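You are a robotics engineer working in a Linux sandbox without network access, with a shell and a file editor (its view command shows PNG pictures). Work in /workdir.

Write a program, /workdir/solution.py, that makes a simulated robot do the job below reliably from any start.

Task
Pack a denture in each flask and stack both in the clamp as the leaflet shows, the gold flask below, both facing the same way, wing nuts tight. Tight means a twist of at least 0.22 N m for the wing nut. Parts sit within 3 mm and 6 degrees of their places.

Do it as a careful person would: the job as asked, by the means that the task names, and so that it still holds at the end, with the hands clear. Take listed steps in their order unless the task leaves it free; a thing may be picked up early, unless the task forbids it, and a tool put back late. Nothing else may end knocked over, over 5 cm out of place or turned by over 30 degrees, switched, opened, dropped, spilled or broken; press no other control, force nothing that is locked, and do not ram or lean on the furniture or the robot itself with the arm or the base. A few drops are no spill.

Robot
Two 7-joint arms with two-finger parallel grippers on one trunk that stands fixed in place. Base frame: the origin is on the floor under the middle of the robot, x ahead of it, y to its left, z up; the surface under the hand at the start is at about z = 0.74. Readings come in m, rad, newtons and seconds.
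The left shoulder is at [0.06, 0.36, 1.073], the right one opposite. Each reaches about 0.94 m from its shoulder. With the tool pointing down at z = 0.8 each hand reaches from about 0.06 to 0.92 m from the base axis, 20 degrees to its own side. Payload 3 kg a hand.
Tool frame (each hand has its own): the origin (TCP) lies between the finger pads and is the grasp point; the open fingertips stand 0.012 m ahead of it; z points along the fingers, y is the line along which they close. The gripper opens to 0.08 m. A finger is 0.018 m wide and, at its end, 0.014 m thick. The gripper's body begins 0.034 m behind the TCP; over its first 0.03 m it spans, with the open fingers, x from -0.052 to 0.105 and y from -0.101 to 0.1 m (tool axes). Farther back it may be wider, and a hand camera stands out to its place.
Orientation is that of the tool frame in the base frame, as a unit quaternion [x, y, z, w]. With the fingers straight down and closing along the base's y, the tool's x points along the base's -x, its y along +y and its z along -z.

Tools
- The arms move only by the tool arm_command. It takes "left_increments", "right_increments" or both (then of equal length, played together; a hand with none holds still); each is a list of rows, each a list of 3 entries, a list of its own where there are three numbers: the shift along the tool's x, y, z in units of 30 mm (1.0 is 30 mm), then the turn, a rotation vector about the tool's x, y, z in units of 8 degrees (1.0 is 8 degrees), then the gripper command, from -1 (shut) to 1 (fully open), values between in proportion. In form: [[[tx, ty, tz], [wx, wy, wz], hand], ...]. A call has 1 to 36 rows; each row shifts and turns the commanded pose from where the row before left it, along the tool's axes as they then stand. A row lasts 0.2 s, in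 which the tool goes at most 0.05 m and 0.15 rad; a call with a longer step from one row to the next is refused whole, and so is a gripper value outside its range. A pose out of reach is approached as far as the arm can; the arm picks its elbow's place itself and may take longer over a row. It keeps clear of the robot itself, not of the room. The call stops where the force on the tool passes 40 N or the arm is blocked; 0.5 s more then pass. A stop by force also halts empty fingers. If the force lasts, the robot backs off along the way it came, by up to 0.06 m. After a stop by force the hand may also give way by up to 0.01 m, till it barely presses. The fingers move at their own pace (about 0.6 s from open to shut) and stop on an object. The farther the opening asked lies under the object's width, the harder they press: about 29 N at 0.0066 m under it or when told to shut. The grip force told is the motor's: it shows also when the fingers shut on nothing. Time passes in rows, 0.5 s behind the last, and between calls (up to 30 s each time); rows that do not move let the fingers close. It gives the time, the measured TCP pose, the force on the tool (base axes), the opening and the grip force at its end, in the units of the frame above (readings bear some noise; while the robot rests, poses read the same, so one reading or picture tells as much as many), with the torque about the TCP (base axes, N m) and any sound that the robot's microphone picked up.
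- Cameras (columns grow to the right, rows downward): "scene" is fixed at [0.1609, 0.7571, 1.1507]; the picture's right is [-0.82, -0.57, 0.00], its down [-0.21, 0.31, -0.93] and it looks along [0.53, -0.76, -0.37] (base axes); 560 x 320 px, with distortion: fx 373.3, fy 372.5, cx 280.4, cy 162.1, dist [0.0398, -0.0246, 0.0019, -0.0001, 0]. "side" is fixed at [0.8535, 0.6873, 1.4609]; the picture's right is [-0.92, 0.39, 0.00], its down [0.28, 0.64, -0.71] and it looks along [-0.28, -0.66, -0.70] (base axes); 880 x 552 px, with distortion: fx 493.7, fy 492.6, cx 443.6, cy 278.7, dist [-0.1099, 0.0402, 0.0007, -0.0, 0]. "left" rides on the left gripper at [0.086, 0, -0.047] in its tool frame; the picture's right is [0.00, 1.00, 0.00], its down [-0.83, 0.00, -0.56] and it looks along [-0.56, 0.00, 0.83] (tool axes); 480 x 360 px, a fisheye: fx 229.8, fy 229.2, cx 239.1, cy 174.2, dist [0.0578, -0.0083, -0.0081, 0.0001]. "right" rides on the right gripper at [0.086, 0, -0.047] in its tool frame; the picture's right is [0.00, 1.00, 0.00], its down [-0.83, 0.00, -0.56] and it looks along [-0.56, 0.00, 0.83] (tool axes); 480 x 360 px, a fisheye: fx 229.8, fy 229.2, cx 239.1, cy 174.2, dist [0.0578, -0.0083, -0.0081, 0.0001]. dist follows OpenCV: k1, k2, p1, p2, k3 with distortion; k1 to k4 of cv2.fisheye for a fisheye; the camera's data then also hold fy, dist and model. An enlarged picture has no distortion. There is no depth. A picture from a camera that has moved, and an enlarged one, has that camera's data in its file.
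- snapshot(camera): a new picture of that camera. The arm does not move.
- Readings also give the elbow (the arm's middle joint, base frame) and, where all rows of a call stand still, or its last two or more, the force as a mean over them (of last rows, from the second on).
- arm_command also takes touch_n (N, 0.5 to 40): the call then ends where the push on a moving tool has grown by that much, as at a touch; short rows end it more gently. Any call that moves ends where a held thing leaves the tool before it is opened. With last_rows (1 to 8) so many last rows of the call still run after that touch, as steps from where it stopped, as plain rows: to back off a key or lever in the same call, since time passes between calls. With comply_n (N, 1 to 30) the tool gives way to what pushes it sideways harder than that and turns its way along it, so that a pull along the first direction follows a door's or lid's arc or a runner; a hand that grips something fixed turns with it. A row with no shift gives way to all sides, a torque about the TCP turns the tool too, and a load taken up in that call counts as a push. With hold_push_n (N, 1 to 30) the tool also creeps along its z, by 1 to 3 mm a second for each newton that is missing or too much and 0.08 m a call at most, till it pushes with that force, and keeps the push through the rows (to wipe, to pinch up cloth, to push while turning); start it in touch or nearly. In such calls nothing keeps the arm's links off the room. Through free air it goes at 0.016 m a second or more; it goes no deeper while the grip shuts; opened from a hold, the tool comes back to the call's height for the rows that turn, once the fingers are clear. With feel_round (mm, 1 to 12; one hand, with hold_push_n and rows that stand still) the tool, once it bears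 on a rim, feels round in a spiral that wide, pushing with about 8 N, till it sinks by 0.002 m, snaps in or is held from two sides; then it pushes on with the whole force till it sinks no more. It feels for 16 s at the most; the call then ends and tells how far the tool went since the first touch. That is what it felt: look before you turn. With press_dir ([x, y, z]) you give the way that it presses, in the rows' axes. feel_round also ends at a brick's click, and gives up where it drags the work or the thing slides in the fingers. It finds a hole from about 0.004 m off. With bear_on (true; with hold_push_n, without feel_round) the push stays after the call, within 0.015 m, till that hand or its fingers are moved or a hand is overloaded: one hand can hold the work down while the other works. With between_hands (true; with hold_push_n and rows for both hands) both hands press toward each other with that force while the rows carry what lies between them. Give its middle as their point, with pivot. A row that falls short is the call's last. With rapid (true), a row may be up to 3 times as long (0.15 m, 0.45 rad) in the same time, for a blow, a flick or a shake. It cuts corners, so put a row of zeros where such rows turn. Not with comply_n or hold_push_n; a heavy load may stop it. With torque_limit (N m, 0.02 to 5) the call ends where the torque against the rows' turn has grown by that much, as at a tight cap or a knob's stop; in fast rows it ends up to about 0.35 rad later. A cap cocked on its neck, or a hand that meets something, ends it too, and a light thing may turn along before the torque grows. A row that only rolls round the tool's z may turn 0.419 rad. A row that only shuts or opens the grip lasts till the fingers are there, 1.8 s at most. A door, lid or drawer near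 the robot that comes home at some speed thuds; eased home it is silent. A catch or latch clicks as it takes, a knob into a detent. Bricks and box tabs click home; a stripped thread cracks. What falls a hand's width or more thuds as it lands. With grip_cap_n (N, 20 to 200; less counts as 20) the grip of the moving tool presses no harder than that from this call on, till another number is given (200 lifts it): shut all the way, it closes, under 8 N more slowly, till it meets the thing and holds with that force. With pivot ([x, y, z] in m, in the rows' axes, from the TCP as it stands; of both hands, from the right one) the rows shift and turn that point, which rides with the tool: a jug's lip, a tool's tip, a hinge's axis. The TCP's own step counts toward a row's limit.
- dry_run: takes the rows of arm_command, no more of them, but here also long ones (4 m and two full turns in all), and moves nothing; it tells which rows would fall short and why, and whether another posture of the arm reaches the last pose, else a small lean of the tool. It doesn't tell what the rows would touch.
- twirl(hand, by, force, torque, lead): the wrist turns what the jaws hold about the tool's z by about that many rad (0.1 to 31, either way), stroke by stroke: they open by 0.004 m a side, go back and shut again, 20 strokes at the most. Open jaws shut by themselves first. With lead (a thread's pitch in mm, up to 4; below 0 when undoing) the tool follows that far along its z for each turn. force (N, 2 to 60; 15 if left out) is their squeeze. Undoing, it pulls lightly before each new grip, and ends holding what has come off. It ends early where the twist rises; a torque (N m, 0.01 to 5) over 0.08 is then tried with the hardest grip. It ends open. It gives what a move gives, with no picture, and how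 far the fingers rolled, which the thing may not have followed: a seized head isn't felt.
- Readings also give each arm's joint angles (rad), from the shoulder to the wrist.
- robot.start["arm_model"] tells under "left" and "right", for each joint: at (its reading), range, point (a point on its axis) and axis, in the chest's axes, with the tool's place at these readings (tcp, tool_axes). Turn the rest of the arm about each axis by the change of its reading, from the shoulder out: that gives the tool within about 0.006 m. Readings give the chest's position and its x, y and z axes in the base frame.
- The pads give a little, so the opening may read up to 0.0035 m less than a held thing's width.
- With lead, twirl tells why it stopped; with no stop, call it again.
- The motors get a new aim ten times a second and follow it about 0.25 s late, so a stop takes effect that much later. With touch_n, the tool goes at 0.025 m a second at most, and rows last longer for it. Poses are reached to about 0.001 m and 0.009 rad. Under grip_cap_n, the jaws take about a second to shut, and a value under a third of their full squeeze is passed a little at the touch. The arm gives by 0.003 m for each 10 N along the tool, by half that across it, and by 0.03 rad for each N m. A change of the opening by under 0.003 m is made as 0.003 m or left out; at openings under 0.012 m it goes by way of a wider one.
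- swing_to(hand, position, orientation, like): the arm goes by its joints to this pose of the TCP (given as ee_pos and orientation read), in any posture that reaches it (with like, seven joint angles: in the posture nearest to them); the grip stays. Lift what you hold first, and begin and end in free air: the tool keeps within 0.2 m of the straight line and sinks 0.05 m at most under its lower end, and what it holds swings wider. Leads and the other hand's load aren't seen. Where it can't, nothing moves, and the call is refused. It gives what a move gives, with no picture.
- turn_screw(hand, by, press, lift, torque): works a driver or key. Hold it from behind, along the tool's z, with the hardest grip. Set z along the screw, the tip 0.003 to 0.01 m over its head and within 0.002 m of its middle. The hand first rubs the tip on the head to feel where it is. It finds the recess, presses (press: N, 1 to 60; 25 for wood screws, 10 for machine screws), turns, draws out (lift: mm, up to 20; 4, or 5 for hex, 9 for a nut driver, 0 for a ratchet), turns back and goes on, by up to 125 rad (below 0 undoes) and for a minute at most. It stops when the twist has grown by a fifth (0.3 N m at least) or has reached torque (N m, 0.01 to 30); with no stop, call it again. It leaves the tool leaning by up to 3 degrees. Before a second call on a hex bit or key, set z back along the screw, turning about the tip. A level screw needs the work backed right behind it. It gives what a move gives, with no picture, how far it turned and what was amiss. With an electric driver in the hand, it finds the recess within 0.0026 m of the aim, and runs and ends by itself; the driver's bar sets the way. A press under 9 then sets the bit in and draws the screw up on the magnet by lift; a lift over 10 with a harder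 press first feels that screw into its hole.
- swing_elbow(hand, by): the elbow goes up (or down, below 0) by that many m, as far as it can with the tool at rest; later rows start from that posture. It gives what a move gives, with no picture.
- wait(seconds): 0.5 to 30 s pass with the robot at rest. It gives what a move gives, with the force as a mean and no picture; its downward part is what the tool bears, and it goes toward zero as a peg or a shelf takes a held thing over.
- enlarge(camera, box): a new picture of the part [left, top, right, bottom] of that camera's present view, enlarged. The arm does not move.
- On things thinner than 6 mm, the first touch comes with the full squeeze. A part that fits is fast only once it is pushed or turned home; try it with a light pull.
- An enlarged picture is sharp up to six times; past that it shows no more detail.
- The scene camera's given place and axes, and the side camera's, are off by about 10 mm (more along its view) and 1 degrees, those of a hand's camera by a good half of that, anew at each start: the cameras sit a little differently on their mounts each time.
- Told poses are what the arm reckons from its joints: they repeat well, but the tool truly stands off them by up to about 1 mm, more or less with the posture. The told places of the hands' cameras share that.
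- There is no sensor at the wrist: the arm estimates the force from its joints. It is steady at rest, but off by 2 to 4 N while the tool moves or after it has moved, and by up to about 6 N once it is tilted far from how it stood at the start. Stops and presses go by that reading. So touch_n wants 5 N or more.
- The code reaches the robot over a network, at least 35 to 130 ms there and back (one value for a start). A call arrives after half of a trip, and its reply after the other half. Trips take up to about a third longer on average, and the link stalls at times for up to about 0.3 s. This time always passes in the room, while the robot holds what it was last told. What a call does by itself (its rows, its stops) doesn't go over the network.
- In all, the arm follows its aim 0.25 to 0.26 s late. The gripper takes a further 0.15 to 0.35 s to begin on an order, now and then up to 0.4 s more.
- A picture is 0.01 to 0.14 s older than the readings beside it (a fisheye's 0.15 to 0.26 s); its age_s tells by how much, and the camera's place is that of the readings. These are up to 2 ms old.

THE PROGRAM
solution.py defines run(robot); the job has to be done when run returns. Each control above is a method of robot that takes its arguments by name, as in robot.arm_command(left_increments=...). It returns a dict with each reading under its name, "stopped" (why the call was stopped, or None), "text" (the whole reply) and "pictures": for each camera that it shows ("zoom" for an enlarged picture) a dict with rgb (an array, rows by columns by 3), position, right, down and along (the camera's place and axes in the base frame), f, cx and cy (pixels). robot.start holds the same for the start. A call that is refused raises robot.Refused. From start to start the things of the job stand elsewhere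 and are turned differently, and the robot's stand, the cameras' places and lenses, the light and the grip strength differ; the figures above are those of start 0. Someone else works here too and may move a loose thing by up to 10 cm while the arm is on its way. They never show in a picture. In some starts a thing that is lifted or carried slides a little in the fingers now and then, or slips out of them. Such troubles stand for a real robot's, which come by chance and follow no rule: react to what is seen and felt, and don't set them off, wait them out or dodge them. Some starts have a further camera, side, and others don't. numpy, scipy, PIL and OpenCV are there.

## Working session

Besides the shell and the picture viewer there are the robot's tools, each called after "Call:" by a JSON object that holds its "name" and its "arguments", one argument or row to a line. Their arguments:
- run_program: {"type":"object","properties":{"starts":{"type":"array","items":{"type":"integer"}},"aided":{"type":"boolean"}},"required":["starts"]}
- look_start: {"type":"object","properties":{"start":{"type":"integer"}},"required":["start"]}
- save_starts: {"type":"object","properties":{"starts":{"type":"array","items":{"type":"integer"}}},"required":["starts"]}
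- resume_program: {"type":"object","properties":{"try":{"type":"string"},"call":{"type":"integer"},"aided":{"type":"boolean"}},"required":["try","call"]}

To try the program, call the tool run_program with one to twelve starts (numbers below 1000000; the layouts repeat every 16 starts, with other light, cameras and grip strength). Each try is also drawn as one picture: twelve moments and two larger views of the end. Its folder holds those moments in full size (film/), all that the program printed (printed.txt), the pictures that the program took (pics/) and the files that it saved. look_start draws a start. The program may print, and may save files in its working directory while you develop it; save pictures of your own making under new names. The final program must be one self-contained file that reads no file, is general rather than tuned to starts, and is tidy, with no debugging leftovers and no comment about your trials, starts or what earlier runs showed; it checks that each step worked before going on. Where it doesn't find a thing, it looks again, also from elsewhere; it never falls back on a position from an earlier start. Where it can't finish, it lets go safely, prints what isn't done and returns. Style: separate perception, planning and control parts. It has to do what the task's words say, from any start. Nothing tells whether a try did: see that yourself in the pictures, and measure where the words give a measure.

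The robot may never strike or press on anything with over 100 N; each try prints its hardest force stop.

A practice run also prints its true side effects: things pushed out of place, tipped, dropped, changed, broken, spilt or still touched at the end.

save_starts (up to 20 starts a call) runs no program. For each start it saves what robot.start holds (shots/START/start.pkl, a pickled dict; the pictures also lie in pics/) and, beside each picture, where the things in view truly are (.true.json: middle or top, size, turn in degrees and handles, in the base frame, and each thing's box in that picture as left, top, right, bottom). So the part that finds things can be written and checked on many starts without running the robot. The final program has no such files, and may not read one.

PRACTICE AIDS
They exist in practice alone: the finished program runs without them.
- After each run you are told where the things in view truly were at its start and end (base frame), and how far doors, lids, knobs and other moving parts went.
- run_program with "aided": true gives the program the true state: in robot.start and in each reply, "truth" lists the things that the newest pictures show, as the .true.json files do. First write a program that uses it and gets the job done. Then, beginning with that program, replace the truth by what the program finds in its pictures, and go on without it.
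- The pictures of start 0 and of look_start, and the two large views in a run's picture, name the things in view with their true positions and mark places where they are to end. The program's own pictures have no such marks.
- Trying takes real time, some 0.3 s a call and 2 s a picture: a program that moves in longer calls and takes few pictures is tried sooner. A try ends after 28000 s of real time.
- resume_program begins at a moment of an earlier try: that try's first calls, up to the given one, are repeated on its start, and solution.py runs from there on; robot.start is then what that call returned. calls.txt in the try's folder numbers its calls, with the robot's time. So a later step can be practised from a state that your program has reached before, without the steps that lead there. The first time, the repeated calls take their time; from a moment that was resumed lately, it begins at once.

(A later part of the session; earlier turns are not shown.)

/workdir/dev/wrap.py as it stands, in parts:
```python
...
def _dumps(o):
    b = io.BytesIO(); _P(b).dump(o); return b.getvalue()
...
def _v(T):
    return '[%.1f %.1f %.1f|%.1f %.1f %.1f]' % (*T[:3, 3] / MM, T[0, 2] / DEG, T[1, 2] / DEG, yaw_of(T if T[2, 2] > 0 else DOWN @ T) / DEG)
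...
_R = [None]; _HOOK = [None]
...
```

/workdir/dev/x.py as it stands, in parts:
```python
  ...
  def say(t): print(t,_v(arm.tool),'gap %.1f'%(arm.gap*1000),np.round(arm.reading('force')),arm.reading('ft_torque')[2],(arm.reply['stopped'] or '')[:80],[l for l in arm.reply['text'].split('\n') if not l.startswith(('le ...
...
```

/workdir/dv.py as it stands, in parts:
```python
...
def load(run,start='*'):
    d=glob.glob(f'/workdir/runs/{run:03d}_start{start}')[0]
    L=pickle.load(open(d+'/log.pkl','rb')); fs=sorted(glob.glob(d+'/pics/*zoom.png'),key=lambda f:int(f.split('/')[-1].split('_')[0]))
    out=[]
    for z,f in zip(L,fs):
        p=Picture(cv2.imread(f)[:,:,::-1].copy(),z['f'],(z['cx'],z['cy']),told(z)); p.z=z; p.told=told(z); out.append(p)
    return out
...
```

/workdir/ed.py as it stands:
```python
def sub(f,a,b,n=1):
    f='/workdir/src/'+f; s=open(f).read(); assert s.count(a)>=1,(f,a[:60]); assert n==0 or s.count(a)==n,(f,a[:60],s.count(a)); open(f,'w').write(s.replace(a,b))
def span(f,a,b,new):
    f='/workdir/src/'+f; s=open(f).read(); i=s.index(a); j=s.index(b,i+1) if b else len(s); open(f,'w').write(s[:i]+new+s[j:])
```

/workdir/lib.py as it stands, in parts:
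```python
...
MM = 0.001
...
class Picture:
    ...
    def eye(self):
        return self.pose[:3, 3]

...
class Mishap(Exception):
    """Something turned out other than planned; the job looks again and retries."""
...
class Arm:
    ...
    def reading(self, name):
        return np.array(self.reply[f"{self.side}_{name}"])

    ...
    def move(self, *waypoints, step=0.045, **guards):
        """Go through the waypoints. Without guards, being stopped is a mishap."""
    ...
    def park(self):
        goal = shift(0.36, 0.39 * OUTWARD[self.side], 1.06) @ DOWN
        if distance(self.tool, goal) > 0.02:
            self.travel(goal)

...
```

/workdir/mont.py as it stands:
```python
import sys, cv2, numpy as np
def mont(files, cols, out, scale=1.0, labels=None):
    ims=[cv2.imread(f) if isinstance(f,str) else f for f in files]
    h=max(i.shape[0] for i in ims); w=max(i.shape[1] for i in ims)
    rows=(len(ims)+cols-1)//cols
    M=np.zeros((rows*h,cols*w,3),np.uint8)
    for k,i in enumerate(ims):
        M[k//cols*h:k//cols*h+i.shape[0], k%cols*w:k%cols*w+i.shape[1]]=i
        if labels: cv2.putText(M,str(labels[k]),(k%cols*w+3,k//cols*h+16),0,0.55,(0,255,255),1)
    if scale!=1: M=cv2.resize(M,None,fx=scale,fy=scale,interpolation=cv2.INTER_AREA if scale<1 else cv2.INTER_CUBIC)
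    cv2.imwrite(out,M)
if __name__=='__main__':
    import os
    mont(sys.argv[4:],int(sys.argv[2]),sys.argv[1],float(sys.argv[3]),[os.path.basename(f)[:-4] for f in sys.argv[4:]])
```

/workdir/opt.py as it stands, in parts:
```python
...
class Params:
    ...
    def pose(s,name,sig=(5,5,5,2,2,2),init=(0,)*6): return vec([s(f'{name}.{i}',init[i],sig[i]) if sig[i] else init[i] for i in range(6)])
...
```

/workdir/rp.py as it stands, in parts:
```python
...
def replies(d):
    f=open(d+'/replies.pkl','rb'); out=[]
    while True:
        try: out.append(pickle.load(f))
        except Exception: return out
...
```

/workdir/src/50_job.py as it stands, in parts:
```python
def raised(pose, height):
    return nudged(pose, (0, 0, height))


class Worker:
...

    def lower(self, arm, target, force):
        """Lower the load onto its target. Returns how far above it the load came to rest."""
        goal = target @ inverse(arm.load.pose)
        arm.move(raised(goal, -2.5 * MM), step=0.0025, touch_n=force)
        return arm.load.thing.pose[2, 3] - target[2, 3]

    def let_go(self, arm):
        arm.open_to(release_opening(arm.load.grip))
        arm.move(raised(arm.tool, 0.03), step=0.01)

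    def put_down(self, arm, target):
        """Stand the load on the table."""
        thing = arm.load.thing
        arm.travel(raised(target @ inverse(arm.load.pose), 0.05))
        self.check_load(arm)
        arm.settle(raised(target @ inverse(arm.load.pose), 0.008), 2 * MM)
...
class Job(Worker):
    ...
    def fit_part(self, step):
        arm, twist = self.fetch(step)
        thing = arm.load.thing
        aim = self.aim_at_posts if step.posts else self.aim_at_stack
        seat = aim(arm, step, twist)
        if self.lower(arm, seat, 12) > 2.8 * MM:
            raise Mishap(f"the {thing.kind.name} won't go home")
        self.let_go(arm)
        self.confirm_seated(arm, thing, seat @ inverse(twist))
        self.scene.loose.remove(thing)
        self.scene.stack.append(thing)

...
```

```bash
cd /workdir && cat src/22_camera.py src/24_survey.py src/26_stereo.py src/28_scene.py; cat dev/wrap.py dev/x.py mk.py lg.sh t5.py
```

```text
NOMINAL_MOUNT = shift(0.0858, 0, -0.0474) @ turn(-26.81 * DEG, -26.81 * DEG, 87.08 * DEG)
FINGER_FRAME = shift(-0.45 * MM, 0.1 * MM) @ turn(y=-0.11 * DEG)
PALM = Mesh(loft(clipped_box(40, 200, 1), [(0, -70), (0, -34)]))


def calibrate_mount(shots):
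    """Where a hand's camera sits on the tool, from (picture, finger gap) pairs posed on the nominal mount."""
    views = []
    for picture, gap in shots:
        soft_pads = [face + (0, side * (gap / MM / 2 + 0.6), 0) for side in (-1, 1)
                     for face in loft(clipped_box(19, 3.2, 0.1), [(0, -7), (0, 11)])]
        views.append((picture, Mesh(finger_faces(gap), np.concatenate([Mesh(soft_pads).triangles, PALM.triangles]))))
    along = unit(NOMINAL_MOUNT[:3, 3])
    moves = grid_moves([18 * MM] * 2, 0.25 * MM, np.array([np.cross(along, (0, 1, 0)), (0, 1, 0)]))
    rough = [max((slide([view], shift(*along * depth * MM), moves) for depth in range(-26, 27, 2)),
                 key=lambda fit: fit.score) for view in views]
    doubt = [6 * MM] * 3 + [0.7 * DEG] * 3
    best = max((refine(views, fit.pose, doubt, np.eye(4), (20, 12, 8, 5, 3, 2)) for fit in rough),
               key=lambda fit: fit.score)
    return Fit(FINGER_FRAME @ inverse(best.pose) @ NOMINAL_MOUNT, best.score)


BENCH = np.array([(0.26, -0.52), (0.98, 0.52)])      # the part of the table that is searched
CHART_CELL = 1.5 * MM
FLAT_DOUBT = [5 * MM, 5 * MM, 0.5 * MM, 0.05 * DEG, 0.05 * DEG, 5 * DEG]
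FREE_DOUBT = [4 * MM] * 3 + [15 * DEG] * 3


@dataclass(eq=False)
class Thing:
    kind: Kind
    colour: str
    pose: np.ndarray
    score: float = 0.0

    @property
    def middle(self):
        return apply(self.pose, self.kind.mesh.middle)

    @property
    def footprint(self):
        return cv2.convexHull((apply(self.pose, self.kind.mesh.corners)[:, :2] / MM).astype(np.float32))

    def overlap(self, other):
        """The share of the smaller footprint that the other one covers."""
        shared = cv2.intersectConvexConvex(self.footprint, other.footprint)[0]
        return shared / min(cv2.contourArea(self.footprint), cv2.contourArea(other.footprint))


def colour_masks(rgb):
    red, green, blue = np.moveaxis(np.log(rgb.astype(np.float32) + 8), -1, 0)
    warm, yellow = red - green, green - blue
    return {"gold": (yellow > 0.27) & (yellow > 1.5 * warm) & (warm > -0.05),
            "red": (warm > 0.25) & (warm > 2 * yellow),
            "blue": (warm + yellow < -0.22),
            "silver": (abs(warm) < 0.2) & (abs(yellow) < 0.22),
            "any": np.ones(warm.shape, bool)}


def colour_share(kind, colour, pose, pictures):
    """The share of a part's surface that shows the colour; glare in some of the pictures is allowed for."""
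    radius, height = kind.swatch
    points = apply(pose, np.c_[circle(radius), np.full(24, height)] * MM)
    shares = [0.0]
    for picture in best_views(pictures, pose[:3, 3], 0.02, 6):
        columns, rows = np.round(picture.project(points[picture.visible(points, picture.blockers)])).astype(int).T
        if len(rows) > 5:
            shares.append(colour_masks(picture.rgb[rows, columns])[colour].mean())
    return max(shares)


def best_views(pictures, point, radius, count=4):
    """A few pictures that show a place whole, from near by and from different sides."""
    rim = point + np.c_[circle(radius, count=8), np.zeros(8)]
    merits = {picture: picture.contains(picture.project(rim)).mean() - np.linalg.norm(picture.eye - point)
              for picture in pictures if picture.contains(picture.project(point))}
    chosen = []
    while merits and len(chosen) < count:
        chosen.append(max(merits, key=merits.get))
        del merits[chosen[-1]]
        for picture in merits:
            merits[picture] -= 0.1 * (distance(picture.pose, chosen[-1].pose) < 0.07)
    return chosen


def level_maps(picture, z, cell, reach):
    """A picture's edges laid on a level over the bench: nearness maps, coverage, and the first cell's index."""
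    height, width = picture.size
    frame = (picture.on_level(np.array([(0, 0), (width, 0), (width, height), (0, height)]), z)[:, :2] - BENCH[0]) / cell
    limit = ((BENCH[1] - BENCH[0]) / cell).astype(int)
    first = np.clip(frame.min(0).astype(int), 0, limit - 2)
    size = tuple(np.clip(frame.max(0).astype(int), first + 2, limit) - first)[::-1]
    places, normals, weights = (part[picture.edges[2] > 0.15] for part in picture.edges)
    points = picture.on_level(places, z)[:, :2]
    tangents = picture.on_level(places + normals @ [[0, 1], [-1, 0]], z)[:, :2] - points
    covered = cv2.fillConvexPoly(np.zeros(size, np.float32), np.round(frame - first).astype(np.int32), 1)
    maps = nearness_maps((points - BENCH[0]) / cell - first, tangents @ [[0, 1], [-1, 0]], size, reach)
    return maps, covered, first


def match_outline(maps, points, normals):
    """The mean edge nearness under an outline (in cells), for each place of its origin."""
    height, width = maps.shape[1:]
    pad = int(abs(points).max()) + 1
    votes = np.zeros((height + 2 * pad, width + 2 * pad), np.float32)
    for (x, y), index in zip(pad - np.round(points).astype(int), direction_bins(normals)):
        votes[y:y + height, x:x + width] += maps[index]
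    return votes[pad:-pad, pad:-pad] / len(points)


def peaks(values, apart, floor, count):
    """Column and row of the highest separate peaks."""
    values, found = values.copy(), []
    while len(found) < count and values.max() > floor:
        found.append(cv2.minMaxLoc(values)[3])
        cv2.circle(values, found[-1], int(apart), 0, -1)
    return np.array(found, int).reshape(-1, 2)


def flat_guesses(kind, pictures):
    """Likely poses of a part that stands on the table, from the outline of its upper face."""
    size = ((BENCH[1] - BENCH[0]) / CHART_CELL).astype(int)[::-1]
    chart, seen = np.zeros((EDGE_BINS, *size), np.float32), np.full(size, 0.1, np.float32)
    for picture in pictures:
        maps, covered, (left, top) = level_maps(picture, TABLE_Z + kind.level * MM, CHART_CELL, 3.0)
        window = np.s_[..., top:top + covered.shape[0], left:left + covered.shape[1]]
        chart[window] += maps
        seen[window] += covered
    chart /= np.maximum(seen, 1)
    points, directions, _ = kind.mesh.edge_points(np.array([0, 0, 9.0]), 2 * MM)
    on_face = np.flatnonzero(abs(points[:, 2] - kind.level * MM) < 1.5 * MM)
    on_face = on_face[np.linspace(0, len(on_face) - 1, 48).astype(int)]
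    best, best_yaw = np.zeros(size, np.float32), np.zeros(size)
    for yaw in kind.yaws(np.pi / round(kind.mesh.radius / (1.6 * MM))):
        match = match_outline(chart, apply(turn(z=yaw), points[on_face])[:, :2] / CHART_CELL,
                              apply(turn(z=yaw + np.pi / 2), directions[on_face]))
        best_yaw[match > best] = yaw
        best = np.maximum(best, match)
    return [shift(*(BENCH[0] + cell * CHART_CELL), TABLE_Z) @ turn(z=best_yaw[cell[1], cell[0]])
            for cell in peaks(best, 20, 0.3, 3 * len(kind.colours) + 2)]


def ring_spots(picture, z):
    """Places where a picture shows a washer's two rims, level or leaning, with the strength of each."""
    maps, _, first = level_maps(picture, z, MM, 2.2)
    rims = np.vstack([circle(11.7, count=24), circle(5.1, count=14)])
    best = 0
    for squash, angle in [(1, 0)] + list(itertools.product((0.85, 0.7, 0.55), np.arange(6) * np.pi / 6)):
        spin = turn(z=angle)[:2, :2].T
        best = np.maximum(best, match_outline(maps, rims * (1, squash) @ spin, rims * (squash, 1) @ spin))
    return [(np.r_[BENCH[0] + (cell + first) * MM, z], best[cell[1], cell[0]]) for cell in peaks(best, 10, 0.45, 6)]


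def colour_spots(picture, colour, z, known):
    """Places where a picture shows a small patch of the colour that no known thing accounts for."""
    mask = colour_masks(cv2.blur(picture.rgb, (3, 3)))[colour].astype(np.float32)
    for thing in known:
        if thing.colour == colour and picture.contains(picture.project(thing.middle), -150):
            hull = cv2.convexHull(np.round(picture.project(apply(thing.pose, thing.kind.mesh.corners))).astype(np.int32))
            cv2.fillConvexPoly(mask, hull, 0)
            cv2.polylines(mask, [hull], True, 0, 5)
    size = 7 * MM * picture.focal / (picture.eye[2] - z)
    patch = cv2.GaussianBlur(mask, (0, 0), size) - cv2.GaussianBlur(mask, (0, 0), 2.5 * size)
    pixels = peaks(patch, 3 * size, 0.15, 8)
    return list(zip(picture.on_level(pixels, z), patch[pixels[:, 1], pixels[:, 0]]))


def stances(kind, upright_only=False):
    """Ways in which a small part may stand, lean or lie, as turns about its middle."""
    tilts = [(0, 1)] if upright_only else {WASHER: [(20, 6), (38, 10), (55, 12)], SPRING: [(20, 6), (90, 24)],
                                           NUT: [(22, 6)]}[kind]
    turns = [turn(z=way) @ turn(x=tilt * DEG) @ turn(z=yaw - way) for tilt, count in tilts
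             for way in np.arange(count) * 2 * np.pi / count for yaw in kind.yaws(15 * DEG)]
    if kind is NUT and not upright_only:
        turns += [turn(z=way * DEG) @ turn(x=tilt * DEG) for way in range(0, 360, 15) for tilt in (105, 180)]
    return [way @ shift(*-kind.mesh.middle) for way in turns]


def fit_small(kind, pictures, middle, span):
    """Fit a spring, washer or nut near a point, standing if that explains the pictures."""
    upright = locate(kind.mesh, pictures, [shift(*middle) @ way for way in stances(kind, True)], span,
                     FREE_DOUBT[:3] + [0.05 * DEG] * 2 + FREE_DOUBT[5:], tries=2)
    if upright.score > 0.8:
        return upright
    other = locate(kind.mesh, pictures, [shift(*middle) @ way for way in stances(kind)], span, FREE_DOUBT, tries=4)
    return other if other.score > upright.score + 0.03 and tilt_of(other.pose) > 6 * DEG else upright


def small_fits(kind, pictures, known, z=TABLE_Z + 10 * MM):
    spots = [spot for picture in pictures for spot in
             (ring_spots(picture, z) if kind is WASHER else colour_spots(picture, kind.colours[0], z, known))]
    tried = []
    for point, _ in sorted(spots, key=lambda spot: -spot[1]):
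        probe = Thing(kind, "", shift(*point))
        taken = any(probe.overlap(thing) > 0.7 for thing in known if thing.kind not in (BOARD, CLAMP, DISC))
        on_bench = (point[:2] > BENCH[0]).all() and (point[:2] < BENCH[1]).all()
        if on_bench and not taken and len(tried) < 10 and all(np.linalg.norm(point - old) > 14 * MM for old in tried):
            tried.append(point)
            views = best_views(pictures, point, 20 * MM)
            if views:
                yield fit_small(kind, views, point, [10 * MM] * 3)


def flat_fits(kind, pictures):
    for guess in flat_guesses(kind, pictures[::3] if len(pictures) > 12 else pictures):
        views = best_views(pictures, guess[:3, 3], min(kind.mesh.radius, 0.08), 3)
        if views and max(colour_share(kind, colour, guess, pictures) for colour in kind.colours) > 0.3:
            yaws = {BOARD: (0, 180), DENTURE: range(0, 360, 10)}.get(kind, (0,))
            yield locate(kind.mesh, views, [guess @ turn(z=yaw * DEG) for yaw in yaws], (5 * MM, 5 * MM, 0), FLAT_DOUBT)


def grounded(pose):
    """A pose put flat on the table if it nearly is."""
    return levelled(pose, TABLE_Z) if tilt_of(pose) < 4 * DEG and pose[2, 3] < TABLE_Z + 3 * MM else pose


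def candidates(kind, pictures, known):
    """All that looks like a part of this kind."""
    for fit in small_fits(kind, pictures, known) if kind.small else flat_fits(kind, pictures):
        colour = next((colour for colour in kind.colours if colour_share(kind, colour, fit.pose, pictures) > 0.4), None)
        if colour:
            yield Thing(kind, colour, grounded(fit.pose), fit.score)


def stereo_points(main, others):
    """Points on whatever has edges or print, found by laying the pictures on level after level."""
    def grey(picture):
        return cv2.pyrDown(np.sqrt(picture.rgb.mean(2, dtype=np.float32) + 20))

    def mean(image):
        return cv2.blur(image, (7, 7))

    image, sources = grey(main), [grey(other) for other in others]
    height, width = image.shape
    frame = np.float32([(0, 0), (width, 0), (width, height), (0, height)])
    variance = mean(image * image) - mean(image) ** 2
    depth = main.eye[2] - TABLE_Z
    levels = main.eye[2] - 1 / np.linspace(1 / (depth + 0.01), 1 / (depth - 0.22), 90)
    matches = np.ones((len(levels), height, width), np.float32)
    for match, z in zip(matches, levels):
        for other, source in zip(others, sources):
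            warp = cv2.getPerspectiveTransform(np.float32(other.project(main.on_level(2 * frame, z)) / 2), frame)
            laid = cv2.warpPerspective(source, warp, (width, height))
            spread = np.maximum(variance * (mean(laid * laid) - mean(laid) ** 2), 1e-6)
            alike = (mean(image * laid) - mean(image) * mean(laid)) / np.sqrt(spread)
            np.minimum(match, alike * (cv2.erode(laid, np.ones((9, 9))) > 0), out=match)
    best = matches.argmax(0)
    rival = np.where(abs(np.arange(len(levels))[:, None, None] - best) > 5, matches, 0).max(0)
    on_edge = np.hypot(cv2.Sobel(image, -1, 1, 0), cv2.Sobel(image, -1, 0, 1)) > 1.5
    sure = (matches.max(0) > np.maximum(0.86, rival + 0.08)) & (variance > 0.04) & (matches[0] != 0)
    index = cv2.filterSpeckles(np.where(sure, best, -9).astype(np.int16), -9, 60, 2)[0]
    rows, columns = np.nonzero((index >= 0) & on_edge)
    return main.on_level(2.0 * np.c_[columns, rows], levels[index[rows, columns], None])


def highest(points, cell):
    """The highest of the points in each square of a grid."""
    points = points[np.argsort(-points[:, 2], kind="stable")]
    return points[np.unique(np.round(points[:, :2] / cell) @ (1e4, 1), return_index=True)[1]]


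class Scene:
    """What is known of the bench."""

    def __init__(self):
        self.clamp = None
        self.stack = []                     # parts fitted in the clamp
        self.loose = []                     # parts still to fit, and the peg board
        self.doubtful = []                  # further things that look like small parts
        self.clutter = np.zeros((0, 3))     # points on everything else

    @property
    def things(self):
        return ([self.clamp] if self.clamp else []) + self.stack + self.loose

    def move_clamp(self, pose):
        if self.clamp is None:
            self.clamp = Thing(CLAMP, "silver", pose)
        change = nearest_twin(CLAMP, pose, self.clamp.pose) @ inverse(self.clamp.pose)
        for thing in [self.clamp] + self.stack:
            thing.pose = change @ thing.pose

    def read_survey(self, triples):
        """Replace what is known of the loose things by what the triples of pictures show."""
        pictures = [picture for triple in triples for picture in triple]
        self.loose, self.doubtful = [], []
        for kind in KINDS:
            wanted = list(kind.colours)
            for thing in self.stack:
                if thing.kind is kind:
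                    wanted.remove(thing.colour)
< truncated lines 292-327 >
...subject.middle) < thing.kind.mesh.radius + 0.1]

    def rider_of(self, thing):
        """A small part that rests on the thing, if there is one."""
        return next((other for other in self.loose
                     if other.kind.small and not thing.kind.small and other.overlap(thing) > 0.03), None)


def nearest_twin(kind, pose, reference):
    """Of the poses in which a part looks the same, the one turned most like the reference."""
    angle = yaw_of(inverse(pose) @ reference)
    return pose @ turn(z=angle - wrap(angle, kind.period) if kind.period else angle)




# ---------------- dev wrapper ----------------
import pickle, io, base64, zlib, time, traceback
_G = globals()
class _P(pickle.Pickler):
    def persistent_id(s, o):
        if isinstance(o, _Rec): return 'ROBOT'
        if isinstance(o, Kind) or (isinstance(o, type) and o.__module__ == Kind.__module__):
            return next(k for k, v in _G.items() if v is o)
def _dumps(o):
    b = io.BytesIO(); _P(b).dump(o); return b.getvalue()
def _loads(b, robot):
    u = pickle.Unpickler(io.BytesIO(b)); u.persistent_load = lambda k: robot if k == 'ROBOT' else _G[k]; return u.load()
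def _v(T):
    return '[%.1f %.1f %.1f|%.1f %.1f %.1f]' % (*T[:3, 3] / MM, T[0, 2] / DEG, T[1, 2] / DEG, yaw_of(T if T[2, 2] > 0 else DOWN @ T) / DEG)
class _Rec:
    def __init__(s, robot, n=0):
        s.r = robot; s.start = robot.start; s.Refused = robot.Refused; s.n = n; s.f = open('replies.pkl', 'wb'); s.t = 0
        s.keep('start', {}, robot.start)
    def keep(s, name, kw, r):
        r = dict(r)
        r['pictures'] = {c: dict(p, rgb=cv2.imencode('.png', p['rgb'])[1]) for c, p in (r.get('pictures') or {}).items()}
        pickle.dump((s.n, name, kw, r), s.f); s.f.flush()
    def __getattr__(s, name):
        def call(**kw):
            try: r = getattr(s.r, name)(**kw)
            except s.Refused as e:
                print('  REFUSED', name, e); raise
            s.n += 1; s.keep(name, kw, r); s.t = r.get('time', s.t)
            if r.get('stopped') and 'as much as was asked' not in r['stopped']: print('  #%d STOP %s' % (s.n, r['stopped'][:110]))
            for word in ('sound', 'heard', 'reach', 'short'):
                if word in r['text']: i = r['text'].index(word); print('  #%d TEXT %r' % (s.n, r['text'][max(i - 60, 0):i + 90])); break
            return r
        return call
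_R = [None]; _HOOK = [None]
def _trace():
    loc = locate
    def locate_(mesh, pictures, guesses, *a, **k):
        fit = loc(mesh, pictures, guesses, *a, **k); st = [f.name for f in traceback.extract_stack()]
        if 'read_survey' not in st:
            name = next((n for n, v in _G.items() if isinstance(v, Kind) and v.mesh is mesh), '?')
            print('  #%d %s/%s %s %.2f %s d%s' % (_R[0].n, st[-3][:8], st[-2][:8], name, fit.score, _v(fit.pose), np.round((fit.pose - guesses[len(guesses) // 2])[:3, 3] / MM, 1)))
            if _HOOK[0]: _HOOK[0](_R[0].n, name, mesh, pictures, guesses, a, k, fit)
        return fit
    _G['locate'] = locate_
    def after(cls, name, text):
        f = getattr(cls, name, None)
        def g(s, *a, **k):
            r = f(s, *a, **k); _R[0].n > 30 and print('  #%d %s %s' % (_R[0].n, name, text(s, r, *a))); return r
        if f: setattr(cls, name, g)
    after(Worker, 'lower', lambda s, r, arm, *a: '%.1f F%s' % (r / MM, np.round(arm.reading('force'), 1)))
    after(Arm, 'open_to', lambda s, r, o: '%.1f gap %.1f N %.0f F%s %s' % (o / MM, s.gap / MM, s.reading('grip_force'), np.round(s.reading('force')), _v(s.tool)))
    after(Scene, 'read_survey', lambda s, r, *a: ' '.join('%s(%.0f,%.0f)%.2f' % (t.kind.name.split()[-1], *t.middle[:2] / MM, t.score) for t in s.things + s.doubtful))
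    pick = Worker.pick
    def pick_(s, thing, t, *a, **k):
        print('  pick %s %s %s lean %.0f cost %.1f %s -> %s' % (thing.kind.name, _v(thing.pose), t.side, np.arccos(-t.tool[2, 2].clip(-1)) / DEG, t.cost, (t.grip.at, t.grip.direction), _v(t.target)))
        return pick(s, thing, t, *a, **k)
    Worker.pick = pick_
    Mishap.__init__ = lambda s, *a: (print('  #%d MISHAP' % _R[0].n, *a), Exception.__init__(s, *a))[1]
    fp = Job.fit_part
    def fit_part_(s, step, *a):
        k = len(s.scene.stack); print('STEP %d %s call %d t=%.0f cpu=%.0f' % (k, step.kind.name, _R[0].n, _R[0].t, time.process_time()))
        if _R[0].f: open('state_%02d_%d.pkl' % (k, _R[0].n), 'wb').write(_dumps(s))
        if k >= _STOP: raise _Stop
        return fp(s, step, *a)
    Job.fit_part = fit_part_
class _Stop(BaseException): pass
_run = run
def _resume(job): job.work()
def run(robot):
    import sys; out = sys.stdout; sys.stdout = open('log.txt', 'w', buffering=1)
    _trace(); rec = _R[0] = _Rec(robot, _CALL)
    try:
        if _STATE:
            job = _loads(zlib.decompress(base64.b64decode(_STATE)), rec); job.steps = leaflet_steps()
            _resume(job)
        else: _run(rec)
    except _Stop: pass
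    except Exception: print(traceback.format_exc()[-700:])
    sys.stdout = out; print(open('log.txt').read().strip().split('\n')[-1][:200])
def _resume(job):
  def say(t): print(t,_v(arm.tool),'gap %.1f'%(arm.gap*1000),np.round(arm.reading('force')),arm.reading('ft_torque')[2],(arm.reply['stopped'] or '')[:80],[l for l in arm.reply['text'].split('\n') if not l.startswith(('left','right','chest','time','stopped'))])
  for step in job.steps[17:]: job.fit_part(step)
  arm=job.call_arm('right'); nuts=job.scene.stack[-2:]
  for nut in nuts:
    for k in range(10): job.stroke(arm,nut,.3,.5)
  for k in range(10):
    if job.stroke(arm,nuts[k%2],.08,.25): break
  open('state_20_%d.pkl'%_R[0].n,'wb').write(_dumps(job))
  for nut in (nuts[1-k%2],nuts[k%2]):
    job.face_nut(arm,nut); arm.settle(plan_stroke(arm.side,nut.pose)[0]); arm.open_to(0)
    for i in range(24):
      arm.send([turn(z=3*DEG)]*2+[np.eye(4)]*2); say('turn')
      if abs(arm.reading('ft_torque')[2])>.7: break
    arm.open_to(.048); job.face_nut(arm,nut)
  arm.park(); arm.robot.snapshot(camera='scene')
"""mk.py [stop=K] [state=runs/X/state_..pkl] [extra=dev/foo.py]: dev build of solution.py"""
import sys,glob,base64,zlib
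a=dict(x.split('=') for x in sys.argv[1:])
lib=''.join(open(f).read() for f in sorted(glob.glob('/workdir/src/*.py'))); open('/workdir/lib.py','w').write(lib)
s=lib+open('/workdir/dev/wrap.py').read(); st=None; call=0
if 'state' in a:
    f=sorted(glob.glob(a['state']))[0]; st=base64.b64encode(zlib.compress(open(f,'rb').read())); call=int(f[:-4].split('_')[-1]); print(f,'call',call)
s+=f"_STOP={a.get('stop',99)}\n_CALL={call}\n_STATE={st}\n"+(open(a['extra']).read() if 'extra' in a else '')
open('/workdir/solution.py','w').write(s); compile(s,'s','exec')
#!/bin/bash
# lg.sh RUN [pattern]: brief log
for d in /workdir/runs/$1*; do echo "== $(basename $d)"; grep -v '^  File\|^    ' $d/log.txt | grep -E "${2:-STEP|  pick|lower|confirm|MISHAP|STOP|TEXT|Error|REFUSED}" | cut -c1-190; done
from dv import *
import sys,os
if len(sys.argv)==1:
    for p in calibrated(10,13)[::4]+calibrated(6,0)[::6]+calibrated(7,0)[-8:]:
        P=Posture(p.z['side'],p.tool); q=p.z['q']; print(p.z['side'],round(P.roll+ROLL_MIDDLE,2),q[6],'|',round(P.stretch,3),round(np.sqrt(UPPER_ARM**2+FOREARM**2+2*UPPER_ARM*FOREARM*np.cos(q[3]-.467)),3),end='; ')
for st in map(int,sys.argv[1:]):
    J=Job.__new__(Job); sc=J.scene=scene(st); out=[]; t=time.time(); sc.clamp.pose=nudged(sc.clamp.pose,eval(os.environ.get('SH','(0,0,0)')))
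    d=lambda tr:f"{tr.side[0]}{tr.cost:.0f}/{np.arccos(-tr.tool[2,2].clip(-1))/DEG:.0f}" if tr else 'NONE'
    for step in leaflet_steps():
        th=next(x for x in sc.loose if x.kind is step.kind and x.colour==step.colour); seat=J.seat_of(step); s=th.kind.name.split()[-1][:3]+'(%.0f,%.0f):'%tuple(th.middle[:2]*1000)
        r=sc.rider_of(th)
        if r:
            tr=plan_detour(r,None,sc.obstacles(r),False); s+='R'+d(tr)+' '
            if tr: r.pose=tr.target
        tg=twins(th.kind if sc.stack else CLAMP,seat)
        tr=plan_transfer(th,tg,sc.obstacles(th),th.kind is NUT)
        if not tr:
            tr=plan_detour(th,seat,sc.obstacles(th),th.kind is NUT); s+='D'+d(tr)+'>'
            if tr: th.pose=tr.target; tr=plan_transfer(th,tg,sc.obstacles(th),th.kind is NUT)
        if not tr or tr.cost>5.5 or s[-1]!=':': out.append(s+d(tr))
        th.pose=tr.target if tr else seat; sc.loose.remove(th); sc.stack.append(th)
    print(st,f'{time.time()-t:.0f}s',*out,flush=True)
```

```bash
cd /workdir && sed -n 20,85p src/28_scene.py; cat ed.py; cat runs/020*/log.txt | cut -c1-170 | tail -30
```

```text
    def move_clamp(self, pose):
        if self.clamp is None:
            self.clamp = Thing(CLAMP, "silver", pose)
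        change = nearest_twin(CLAMP, pose, self.clamp.pose) @ inverse(self.clamp.pose)
        for thing in [self.clamp] + self.stack:
            thing.pose = change @ thing.pose

    def read_survey(self, triples):
        """Replace what is known of the loose things by what the triples of pictures show."""
        pictures = [picture for triple in triples for picture in triple]
        self.loose, self.doubtful = [], []
        for kind in KINDS:
            wanted = list(kind.colours)
            for thing in self.stack:
                if thing.kind is kind:
                    wanted.remove(thing.colour)
            found = list(candidates(kind, pictures, self.things)) if wanted else []
            for thing in sorted(found, key=lambda thing: -thing.score):
                rivals = [other for other in self.things + self.doubtful if other.kind.small == kind.small]
                if thing.score < (0.35 if kind.small else 0.6) or any(
                        thing.overlap(other) > 0.6 for other in rivals if other.kind not in (CLAMP, BOARD)):
                    continue
                if thing.colour not in wanted:
                    self.doubtful += [thing] * kind.small
                    continue
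                wanted.remove(thing.colour)
                if kind is CLAMP:
                    self.move_clamp(thing.pose)
                else:
                    self.loose.append(thing)
        self.read_clutter(np.vstack([stereo_points(triple[0], triple[1:]) for triple in triples]))

    def read_clutter(self, points):
        """Keep the points that belong to no known thing."""
        points = points[points[:, 2] > TABLE_Z + 6 * MM]
        if self.things:
            known = np.vstack([apply(thing.pose, thing.kind.mesh.surface) for thing in self.things])
            points = points[cKDTree(known[:, :2]).query(points[:, :2])[0] > 14 * MM]
        self.clutter = highest(points, 5 * MM)

    def obstacles(self, without=None):
        """Points on top of everything, and columns under the high ones."""
        tops = highest(np.vstack([self.clutter] + [apply(thing.pose, thing.kind.mesh.surface)
                                                   for thing in self.things if thing is not without]), 3 * MM)
        columns = (highest(tops, 6 * MM)[:, None] - np.outer(np.arange(1, 16), (0, 0, 0.014))).reshape(-1, 3)
        return np.vstack([tops, columns[columns[:, 2] > TABLE_Z + 0.008]])

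    def blockers(self, subject):
        """The triangles of the things that may hide the subject."""
        return [apply(thing.pose, thing.kind.mesh.triangles) for thing in self.things
                if thing is not subject and not (subject.kind is POST and thing.kind is CLAMP)
                and np.linalg.norm(thing.middle - subject.middle) < thing.kind.mesh.radius + 0.1]

    def rider_of(self, thing):
        """A small part that rests on the thing, if there is one."""
        return next((other for other in self.loose
                     if other.kind.small and not thing.kind.small and other.overlap(thing) > 0.03), None)


def nearest_twin(kind, pose, reference):
    """Of the poses in which a part looks the same, the one turned most like the reference."""
    angle = yaw_of(inverse(pose) @ reference)
    return pose @ turn(z=angle - wrap(angle, kind.period) if kind.period else angle)


def sub(f,a,b,n=1):
    f='/workdir/src/'+f; s=open(f).read(); assert s.count(a)>=1,(f,a[:60]); assert n==0 or s.count(a)==n,(f,a[:60],s.count(a)); open(f,'w').write(s.replace(a,b))
def span(f,a,b,new):
    f='/workdir/src/'+f; s=open(f).read(); i=s.index(a); j=s.index(b,i+1) if b else len(s); open(f,'w').write(s[:i]+new+s[j:])
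STEP 17 wing nut call 566 t=0 cpu=0
  #570 inspect/fit_smal NUT 0.61 [437.7 117.7 740.8|0.0 -0.0 54.3] d[-0.3  0.3  0.8]
  #570 inspect/fit_smal NUT 0.55 [439.1 118.3 741.4|-5.4 -3.2 54.5] d[-2.2 -1.   0.6]
  pick wing nut [437.7 117.7 740.0|0.0 0.0 54.3] left lean 0 cost 0.9 ((0, 0, 5), 90) -> [594.0 14.9 938.2|0.0 0.0 0.0]
  #572 pick/track NUT 0.84 [437.9 118.5 739.9|-0.0 -0.0 52.1] d[ 0.2  0.7 -0.1]
  #574 pick/track NUT 0.82 [438.0 118.7 739.6|-0.0 -0.0 52.4] d[ 0.1  0.2 -0.4]
  #577 open_to 0.0 gap 15.8 N 37 F[ 1.  1. -1.] [438.2 119.3 752.5|0.0 0.0 -52.8]
  #580 check_lo/check_lo NUT 0.78 [-0.4 0.1 13.1|1.3 -0.9 0.4] d[-1.   0.2  0.6]
  #584 aim_at_p/track POST 0.81 [593.6 15.4 945.9|-0.0 0.0 87.3] d[-0.4  0.5  0.4]
  #586 check_lo/check_lo NUT 0.77 [-0.7 -0.0 13.3|1.3 -0.5 0.6] d[-0.3 -0.1  0.2]
  #588 lower 6.2 F[ 1.2  2.6 -1.4]
  #588 MISHAP the wing nut won't go home
Traceback (most recent call last):
  File "solution.py", line 1712, in run
    _resume(job)
    ~~~~~~~^^^^^
  File "solution.py", line 1722, in _resume
    for step in job.steps[17:]: job.fit_part(step)
                                ~~~~~~~~~~~~^^^^^^
  File "solution.py", line 1701, in fit_part_
    return fp(s, step, *a)
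  File "solution.py", line 1589, in fit_part
    raise Mishap(f"the {thing.kind.name} won't go home")
<run_path>.Mishap: the wing nut won't go home
```

```bash
cd /workdir && cat rp.py | head -50; ls runs; cat > post.py <<'E'
import pickle,sys,numpy as np
for d in sys.argv[1:]:
    f=open(d+'/replies.pkl','rb'); last={}
    print(d)
    while 1:
        try: n,name,kw,r=pickle.load(f)
        except EOFError: break
        for s,o in (('left',1),('right',-1)):
            if s+'_elbow' not in r: continue
            sh=np.array([.06,.36*o,1.073]); p=np.array(r[s+'_ee_pos']); l=(p-sh)*(1,1,0); l/=np.linalg.norm(l)
            a=np.cross(l,np.array(r[s+'_elbow'])-sh)[2]*o; q=r[s+'_joint angles']
            if abs(a-last.get(s,(0,0))[0])>.05 or abs(q[2]-last.get(s,(0,0))[1])>.4: last[s]=(a,q[2]); print(n,s[0],p.round(2),'aside %.2f'%a,np.round(q,1))
E
python post.py runs/013* runs/016* runs/017* runs/020* | head -70
```

```text
"""replay(run dir, state glob or None, upto call): re-runs a try offline; returns (module, list of locate calls)"""
import sys,glob,pickle,types,cv2,numpy as np,io,contextlib
from mont import mont
def replies(d):
    f=open(d+'/replies.pkl','rb'); out=[]
    while True:
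        try: out.append(pickle.load(f))
        except Exception: return out
def dec(r): return dict(r,pictures={c:dict(p,rgb=cv2.imdecode(p['rgb'],1)) for c,p in r['pictures'].items()})
def replay(d,first=0,last=1e9,new=False,quiet=True):
    d=glob.glob('/workdir/runs/'+d)[0]; m=types.ModuleType('sol'); sys.modules['sol']=m; src=open(d+'/solution.py').read()
    if new: src=open('/workdir/lib.py').read()+src[src.index('\n# ---------------- dev wrapper'):]
    exec(compile(src,'sol','exec'),m.__dict__); R={n:(name,r) for n,name,kw,r in replies(d)}
    class Fake(m._Rec):
        def __init__(s,n): s.n=n; s.f=None; s.t=0; s.Refused=KeyboardInterrupt; s.start=dec(R[min(R)][1])
        def __getattr__(s,name):
            def call(**kw):
                s.n+=1
                if s.n not in R or s.n>last or R[s.n][0]!=name: raise m._Stop
                return dec(R[s.n][1])
            return call
    states=[(int(f[:-4].split('_')[-1]),f) for f in glob.glob(d+'/state_*.pkl')]; n,f=max([s for s in states if s[0]<=first],default=(0,None))
    L=[]; m._HOOK[0]=lambda *a:L.append(a) if a[0]>=first else None; m._trace(); rec=m._R[0]=Fake(n)
    with contextlib.redirect_stdout(io.StringIO() if quiet else sys.stdout):
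        try:
            m.job=m._loads(open(f,'rb').read(),rec) if f else m.Job(rec)
            m._resume(m.job)
        except (m._Stop,m.Mishap): pass
    return m,L
def show(L,cols=4,scale=0.8,raw=False,every=False):
    from dv import draw
    ims=[];lab=[]
    for n,name,mesh,pics,g,a,k,fit in L:
        for p in (pics if every else pics[-1:]):
            ims.append(draw(p,[] if raw else [(mesh,fit.pose)],k=1 if scale<=1 else 2)); lab.append('%d %s %.2f'%(n,name,fit.score))
    mont(ims,cols,'/workdir/tmp/m.png',scale if scale<=1 else scale/2,lab)
if __name__=='__main__':
    a=dict(x.split('=') for x in sys.argv[4:]); m,L=replay(sys.argv[1],int(sys.argv[2]),int(sys.argv[3]),'new' in a,'v' not in a)
    show(L,int(a.get('cols',4)),float(a.get('s',.75)),'raw' in a,'all' in a)
002_start0
003_start0
004_start0
005_start7
006_start0
007_start0
007_start2
008_start0
008_start1
008_start2
008_start3
008_start4
008_start5
008_start6
008_start7
009_start10
009_start11
009_start12
009_start13
009_start14
009_start15
009_start8
009_start9
010_start13
011_start0
012_start11
012_start9
013_start9
014_start9
015_start9
016_start9
017_start9
018_start9
019_start9
020_start9
runs/013_start9
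98 l [0.52 0.22 0.87] aside 0.03 [-0.2  0.2  0.5  2.5 -0.2  0.5  1.5]
runs/016_start9
335 l [0.36 0.39 1.06] aside -0.07 [-0.4 -0.8  0.3  2.8  0.2  1.2 -0.3]
335 r [0.59 0.07 0.96] aside 0.07 [ 0.2  0.6  0.6  1.6 -0.4  1.  -1.4]
336 r [ 0.36 -0.39  1.06] aside -0.08 [-0.4 -0.8  0.3  2.8  0.2  1.2 -0.3]
337 l [0.72 0.22 0.85] aside 0.09 [-0.3  0.7  0.4  1.7  0.5  0.8  1.3]
347 l [0.61 0.11 1.01] aside 0.03 [-0.4  0.1  0.8  2.3 -0.6  0.3 -1.3]
364 l [0.36 0.39 1.06] aside -0.11 [-0.5 -0.9  0.4  2.8  0.3  1.2 -0.4]
365 r [ 0.64 -0.1   0.88] aside 0.06 [-0.   0.6  0.5  1.8 -0.6  0.9 -1. ]
runs/017_start9
419 l [0.36 0.39 1.06] aside -0.11 [-0.5 -0.9  0.4  2.8  0.3  1.2 -0.4]
419 r [0.59 0.08 0.99] aside 0.06 [ 0.2  0.6  0.5  1.6 -0.3  1.1 -0.7]
448 r [ 0.36 -0.39  1.06] aside -0.03 [-0.2 -0.8  0.1  2.8  0.1  1.1 -0.2]
449 l [0.79 0.3  1.01] aside 0.06 [-0.3  0.7  0.6  1.3 -0.4  1.3  0.3]
476 l [0.36 0.39 1.06] aside -0.12 [-0.6 -0.9  0.4  2.8  0.3  1.2 -0.4]
477 r [ 0.74 -0.07  1.01] aside 0.04 [ 0.1  0.7  0.4  1.2 -0.3  1.3  0.1]
481 r [ 0.36 -0.39  1.06] aside -0.03 [-0.2 -0.8  0.1  2.8  0.1  1.1 -0.2]
482 l [0.77 0.   0.87] aside 0.06 [ 0.1  1.2  0.6  0.9 -0.4  1.2  1.8]
493 l [0.58 0.09 0.99] aside 0.11 [-0.4  0.5  1.   1.8 -0.4  1.2  0.5]
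512 l [0.78 0.13 0.79] aside 0.08 [-0.1  1.1  0.6  1.2 -0.7  1.   1. ]
553 l [0.56 0.17 0.98] aside 0.06 [-0.8  0.2  1.1  2.2 -0.   0.9  1.2]
561 l [0.59 0.14 0.94] aside 0.11 [-0.5  0.5  0.9  2.  -0.3  0.9  1.3]
runs/020_start9
566 l [0.59 0.14 1.03] aside 0.08 [-0.6  0.3  1.   2.  -0.1  1.1  1.3]
567 l [0.43 0.06 1.01] aside -0.10 [-0.5 -0.3  1.1  2.4  0.4  0.9 -0.2]
571 l [0.44 0.12 0.85] aside -0.15 [-1.3 -0.5  1.9  2.5  0.8  0.6  0.9]
576 l [0.44 0.12 0.75] aside -0.17 [-1.6 -0.7  2.4  2.4  1.2  0.5  0.7]
581 l [ 0.59 -0.03  0.98] aside -0.11 [-1.7 -0.7  2.2  1.7  0.6  1.1  0.3]
```

```bash
cd /workdir && python - <<'E'
from ed import *
span('50_job.py','    def lower(','    def let_go','''    def lower(self, arm, target, force):
        """Lower the load onto its target. Returns how far above it the load came to rest."""
        arm.move(raised(arm.tool, target[2, 3] - arm.load.thing.pose[2, 3] - 2.5 * MM), step=0.0025, touch_n=force)
        return arm.load.thing.pose[2, 3] - target[2, 3]

    def insert(self, arm, seat):
        """Lower the load into its seat, feeling round for the way in where it catches."""
        for _ in range(3):
            if self.lower(arm, seat, 12) < 2.8 * MM:
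                return
            arm.send([np.eye(4)] * 2, hold_push_n=8, feel_round=3)
            arm.move(raised(arm.tool, 2 * MM))
        raise Mishap(f"the {arm.load.thing.kind.name} won't go home")

''')
sub('50_job.py','''        if self.lower(arm, seat, 12) > 2.8 * MM:
            raise Mishap(f"the {thing.kind.name} won't go home")
''','''        self.insert(arm, seat)
''')
s=open('dev/x.py').read()
s=s.replace("  for step in job.steps[17:]: job.fit_part(step)\n","""  snd=Arm.send
  def send(s,steps,**g):
    r=snd(s,steps,**g)
    if 'feel_round' in g: print('FEEL',_v(s.tool),s.reply['time'],s.reading('force'),[l for l in s.reply['text'].split('\\n') if not l.startswith(('left_','right_','chest','time'))])
    return r
  Arm.send=send
  for step in job.steps[17:]: job.fit_part(step)
  arm=job.arms['left']; arm.park(); print(arm.reading('joint angles'),arm.reply['time']); arm.reply=arm.robot.swing_elbow(hand='left',by=.2); print(arm.reading('joint angles'),arm.reply['time']); say('elbow')
  open('state_19_%d.pkl'%_R[0].n,'wb').write(_dumps(job))
""")
open('dev/x.py','w').write(s)
E
python mk.py 'state=runs/017_start9/state_17*' extra=dev/x.py
```

```text
runs/017_start9/state_17_566.pkl call 566
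```

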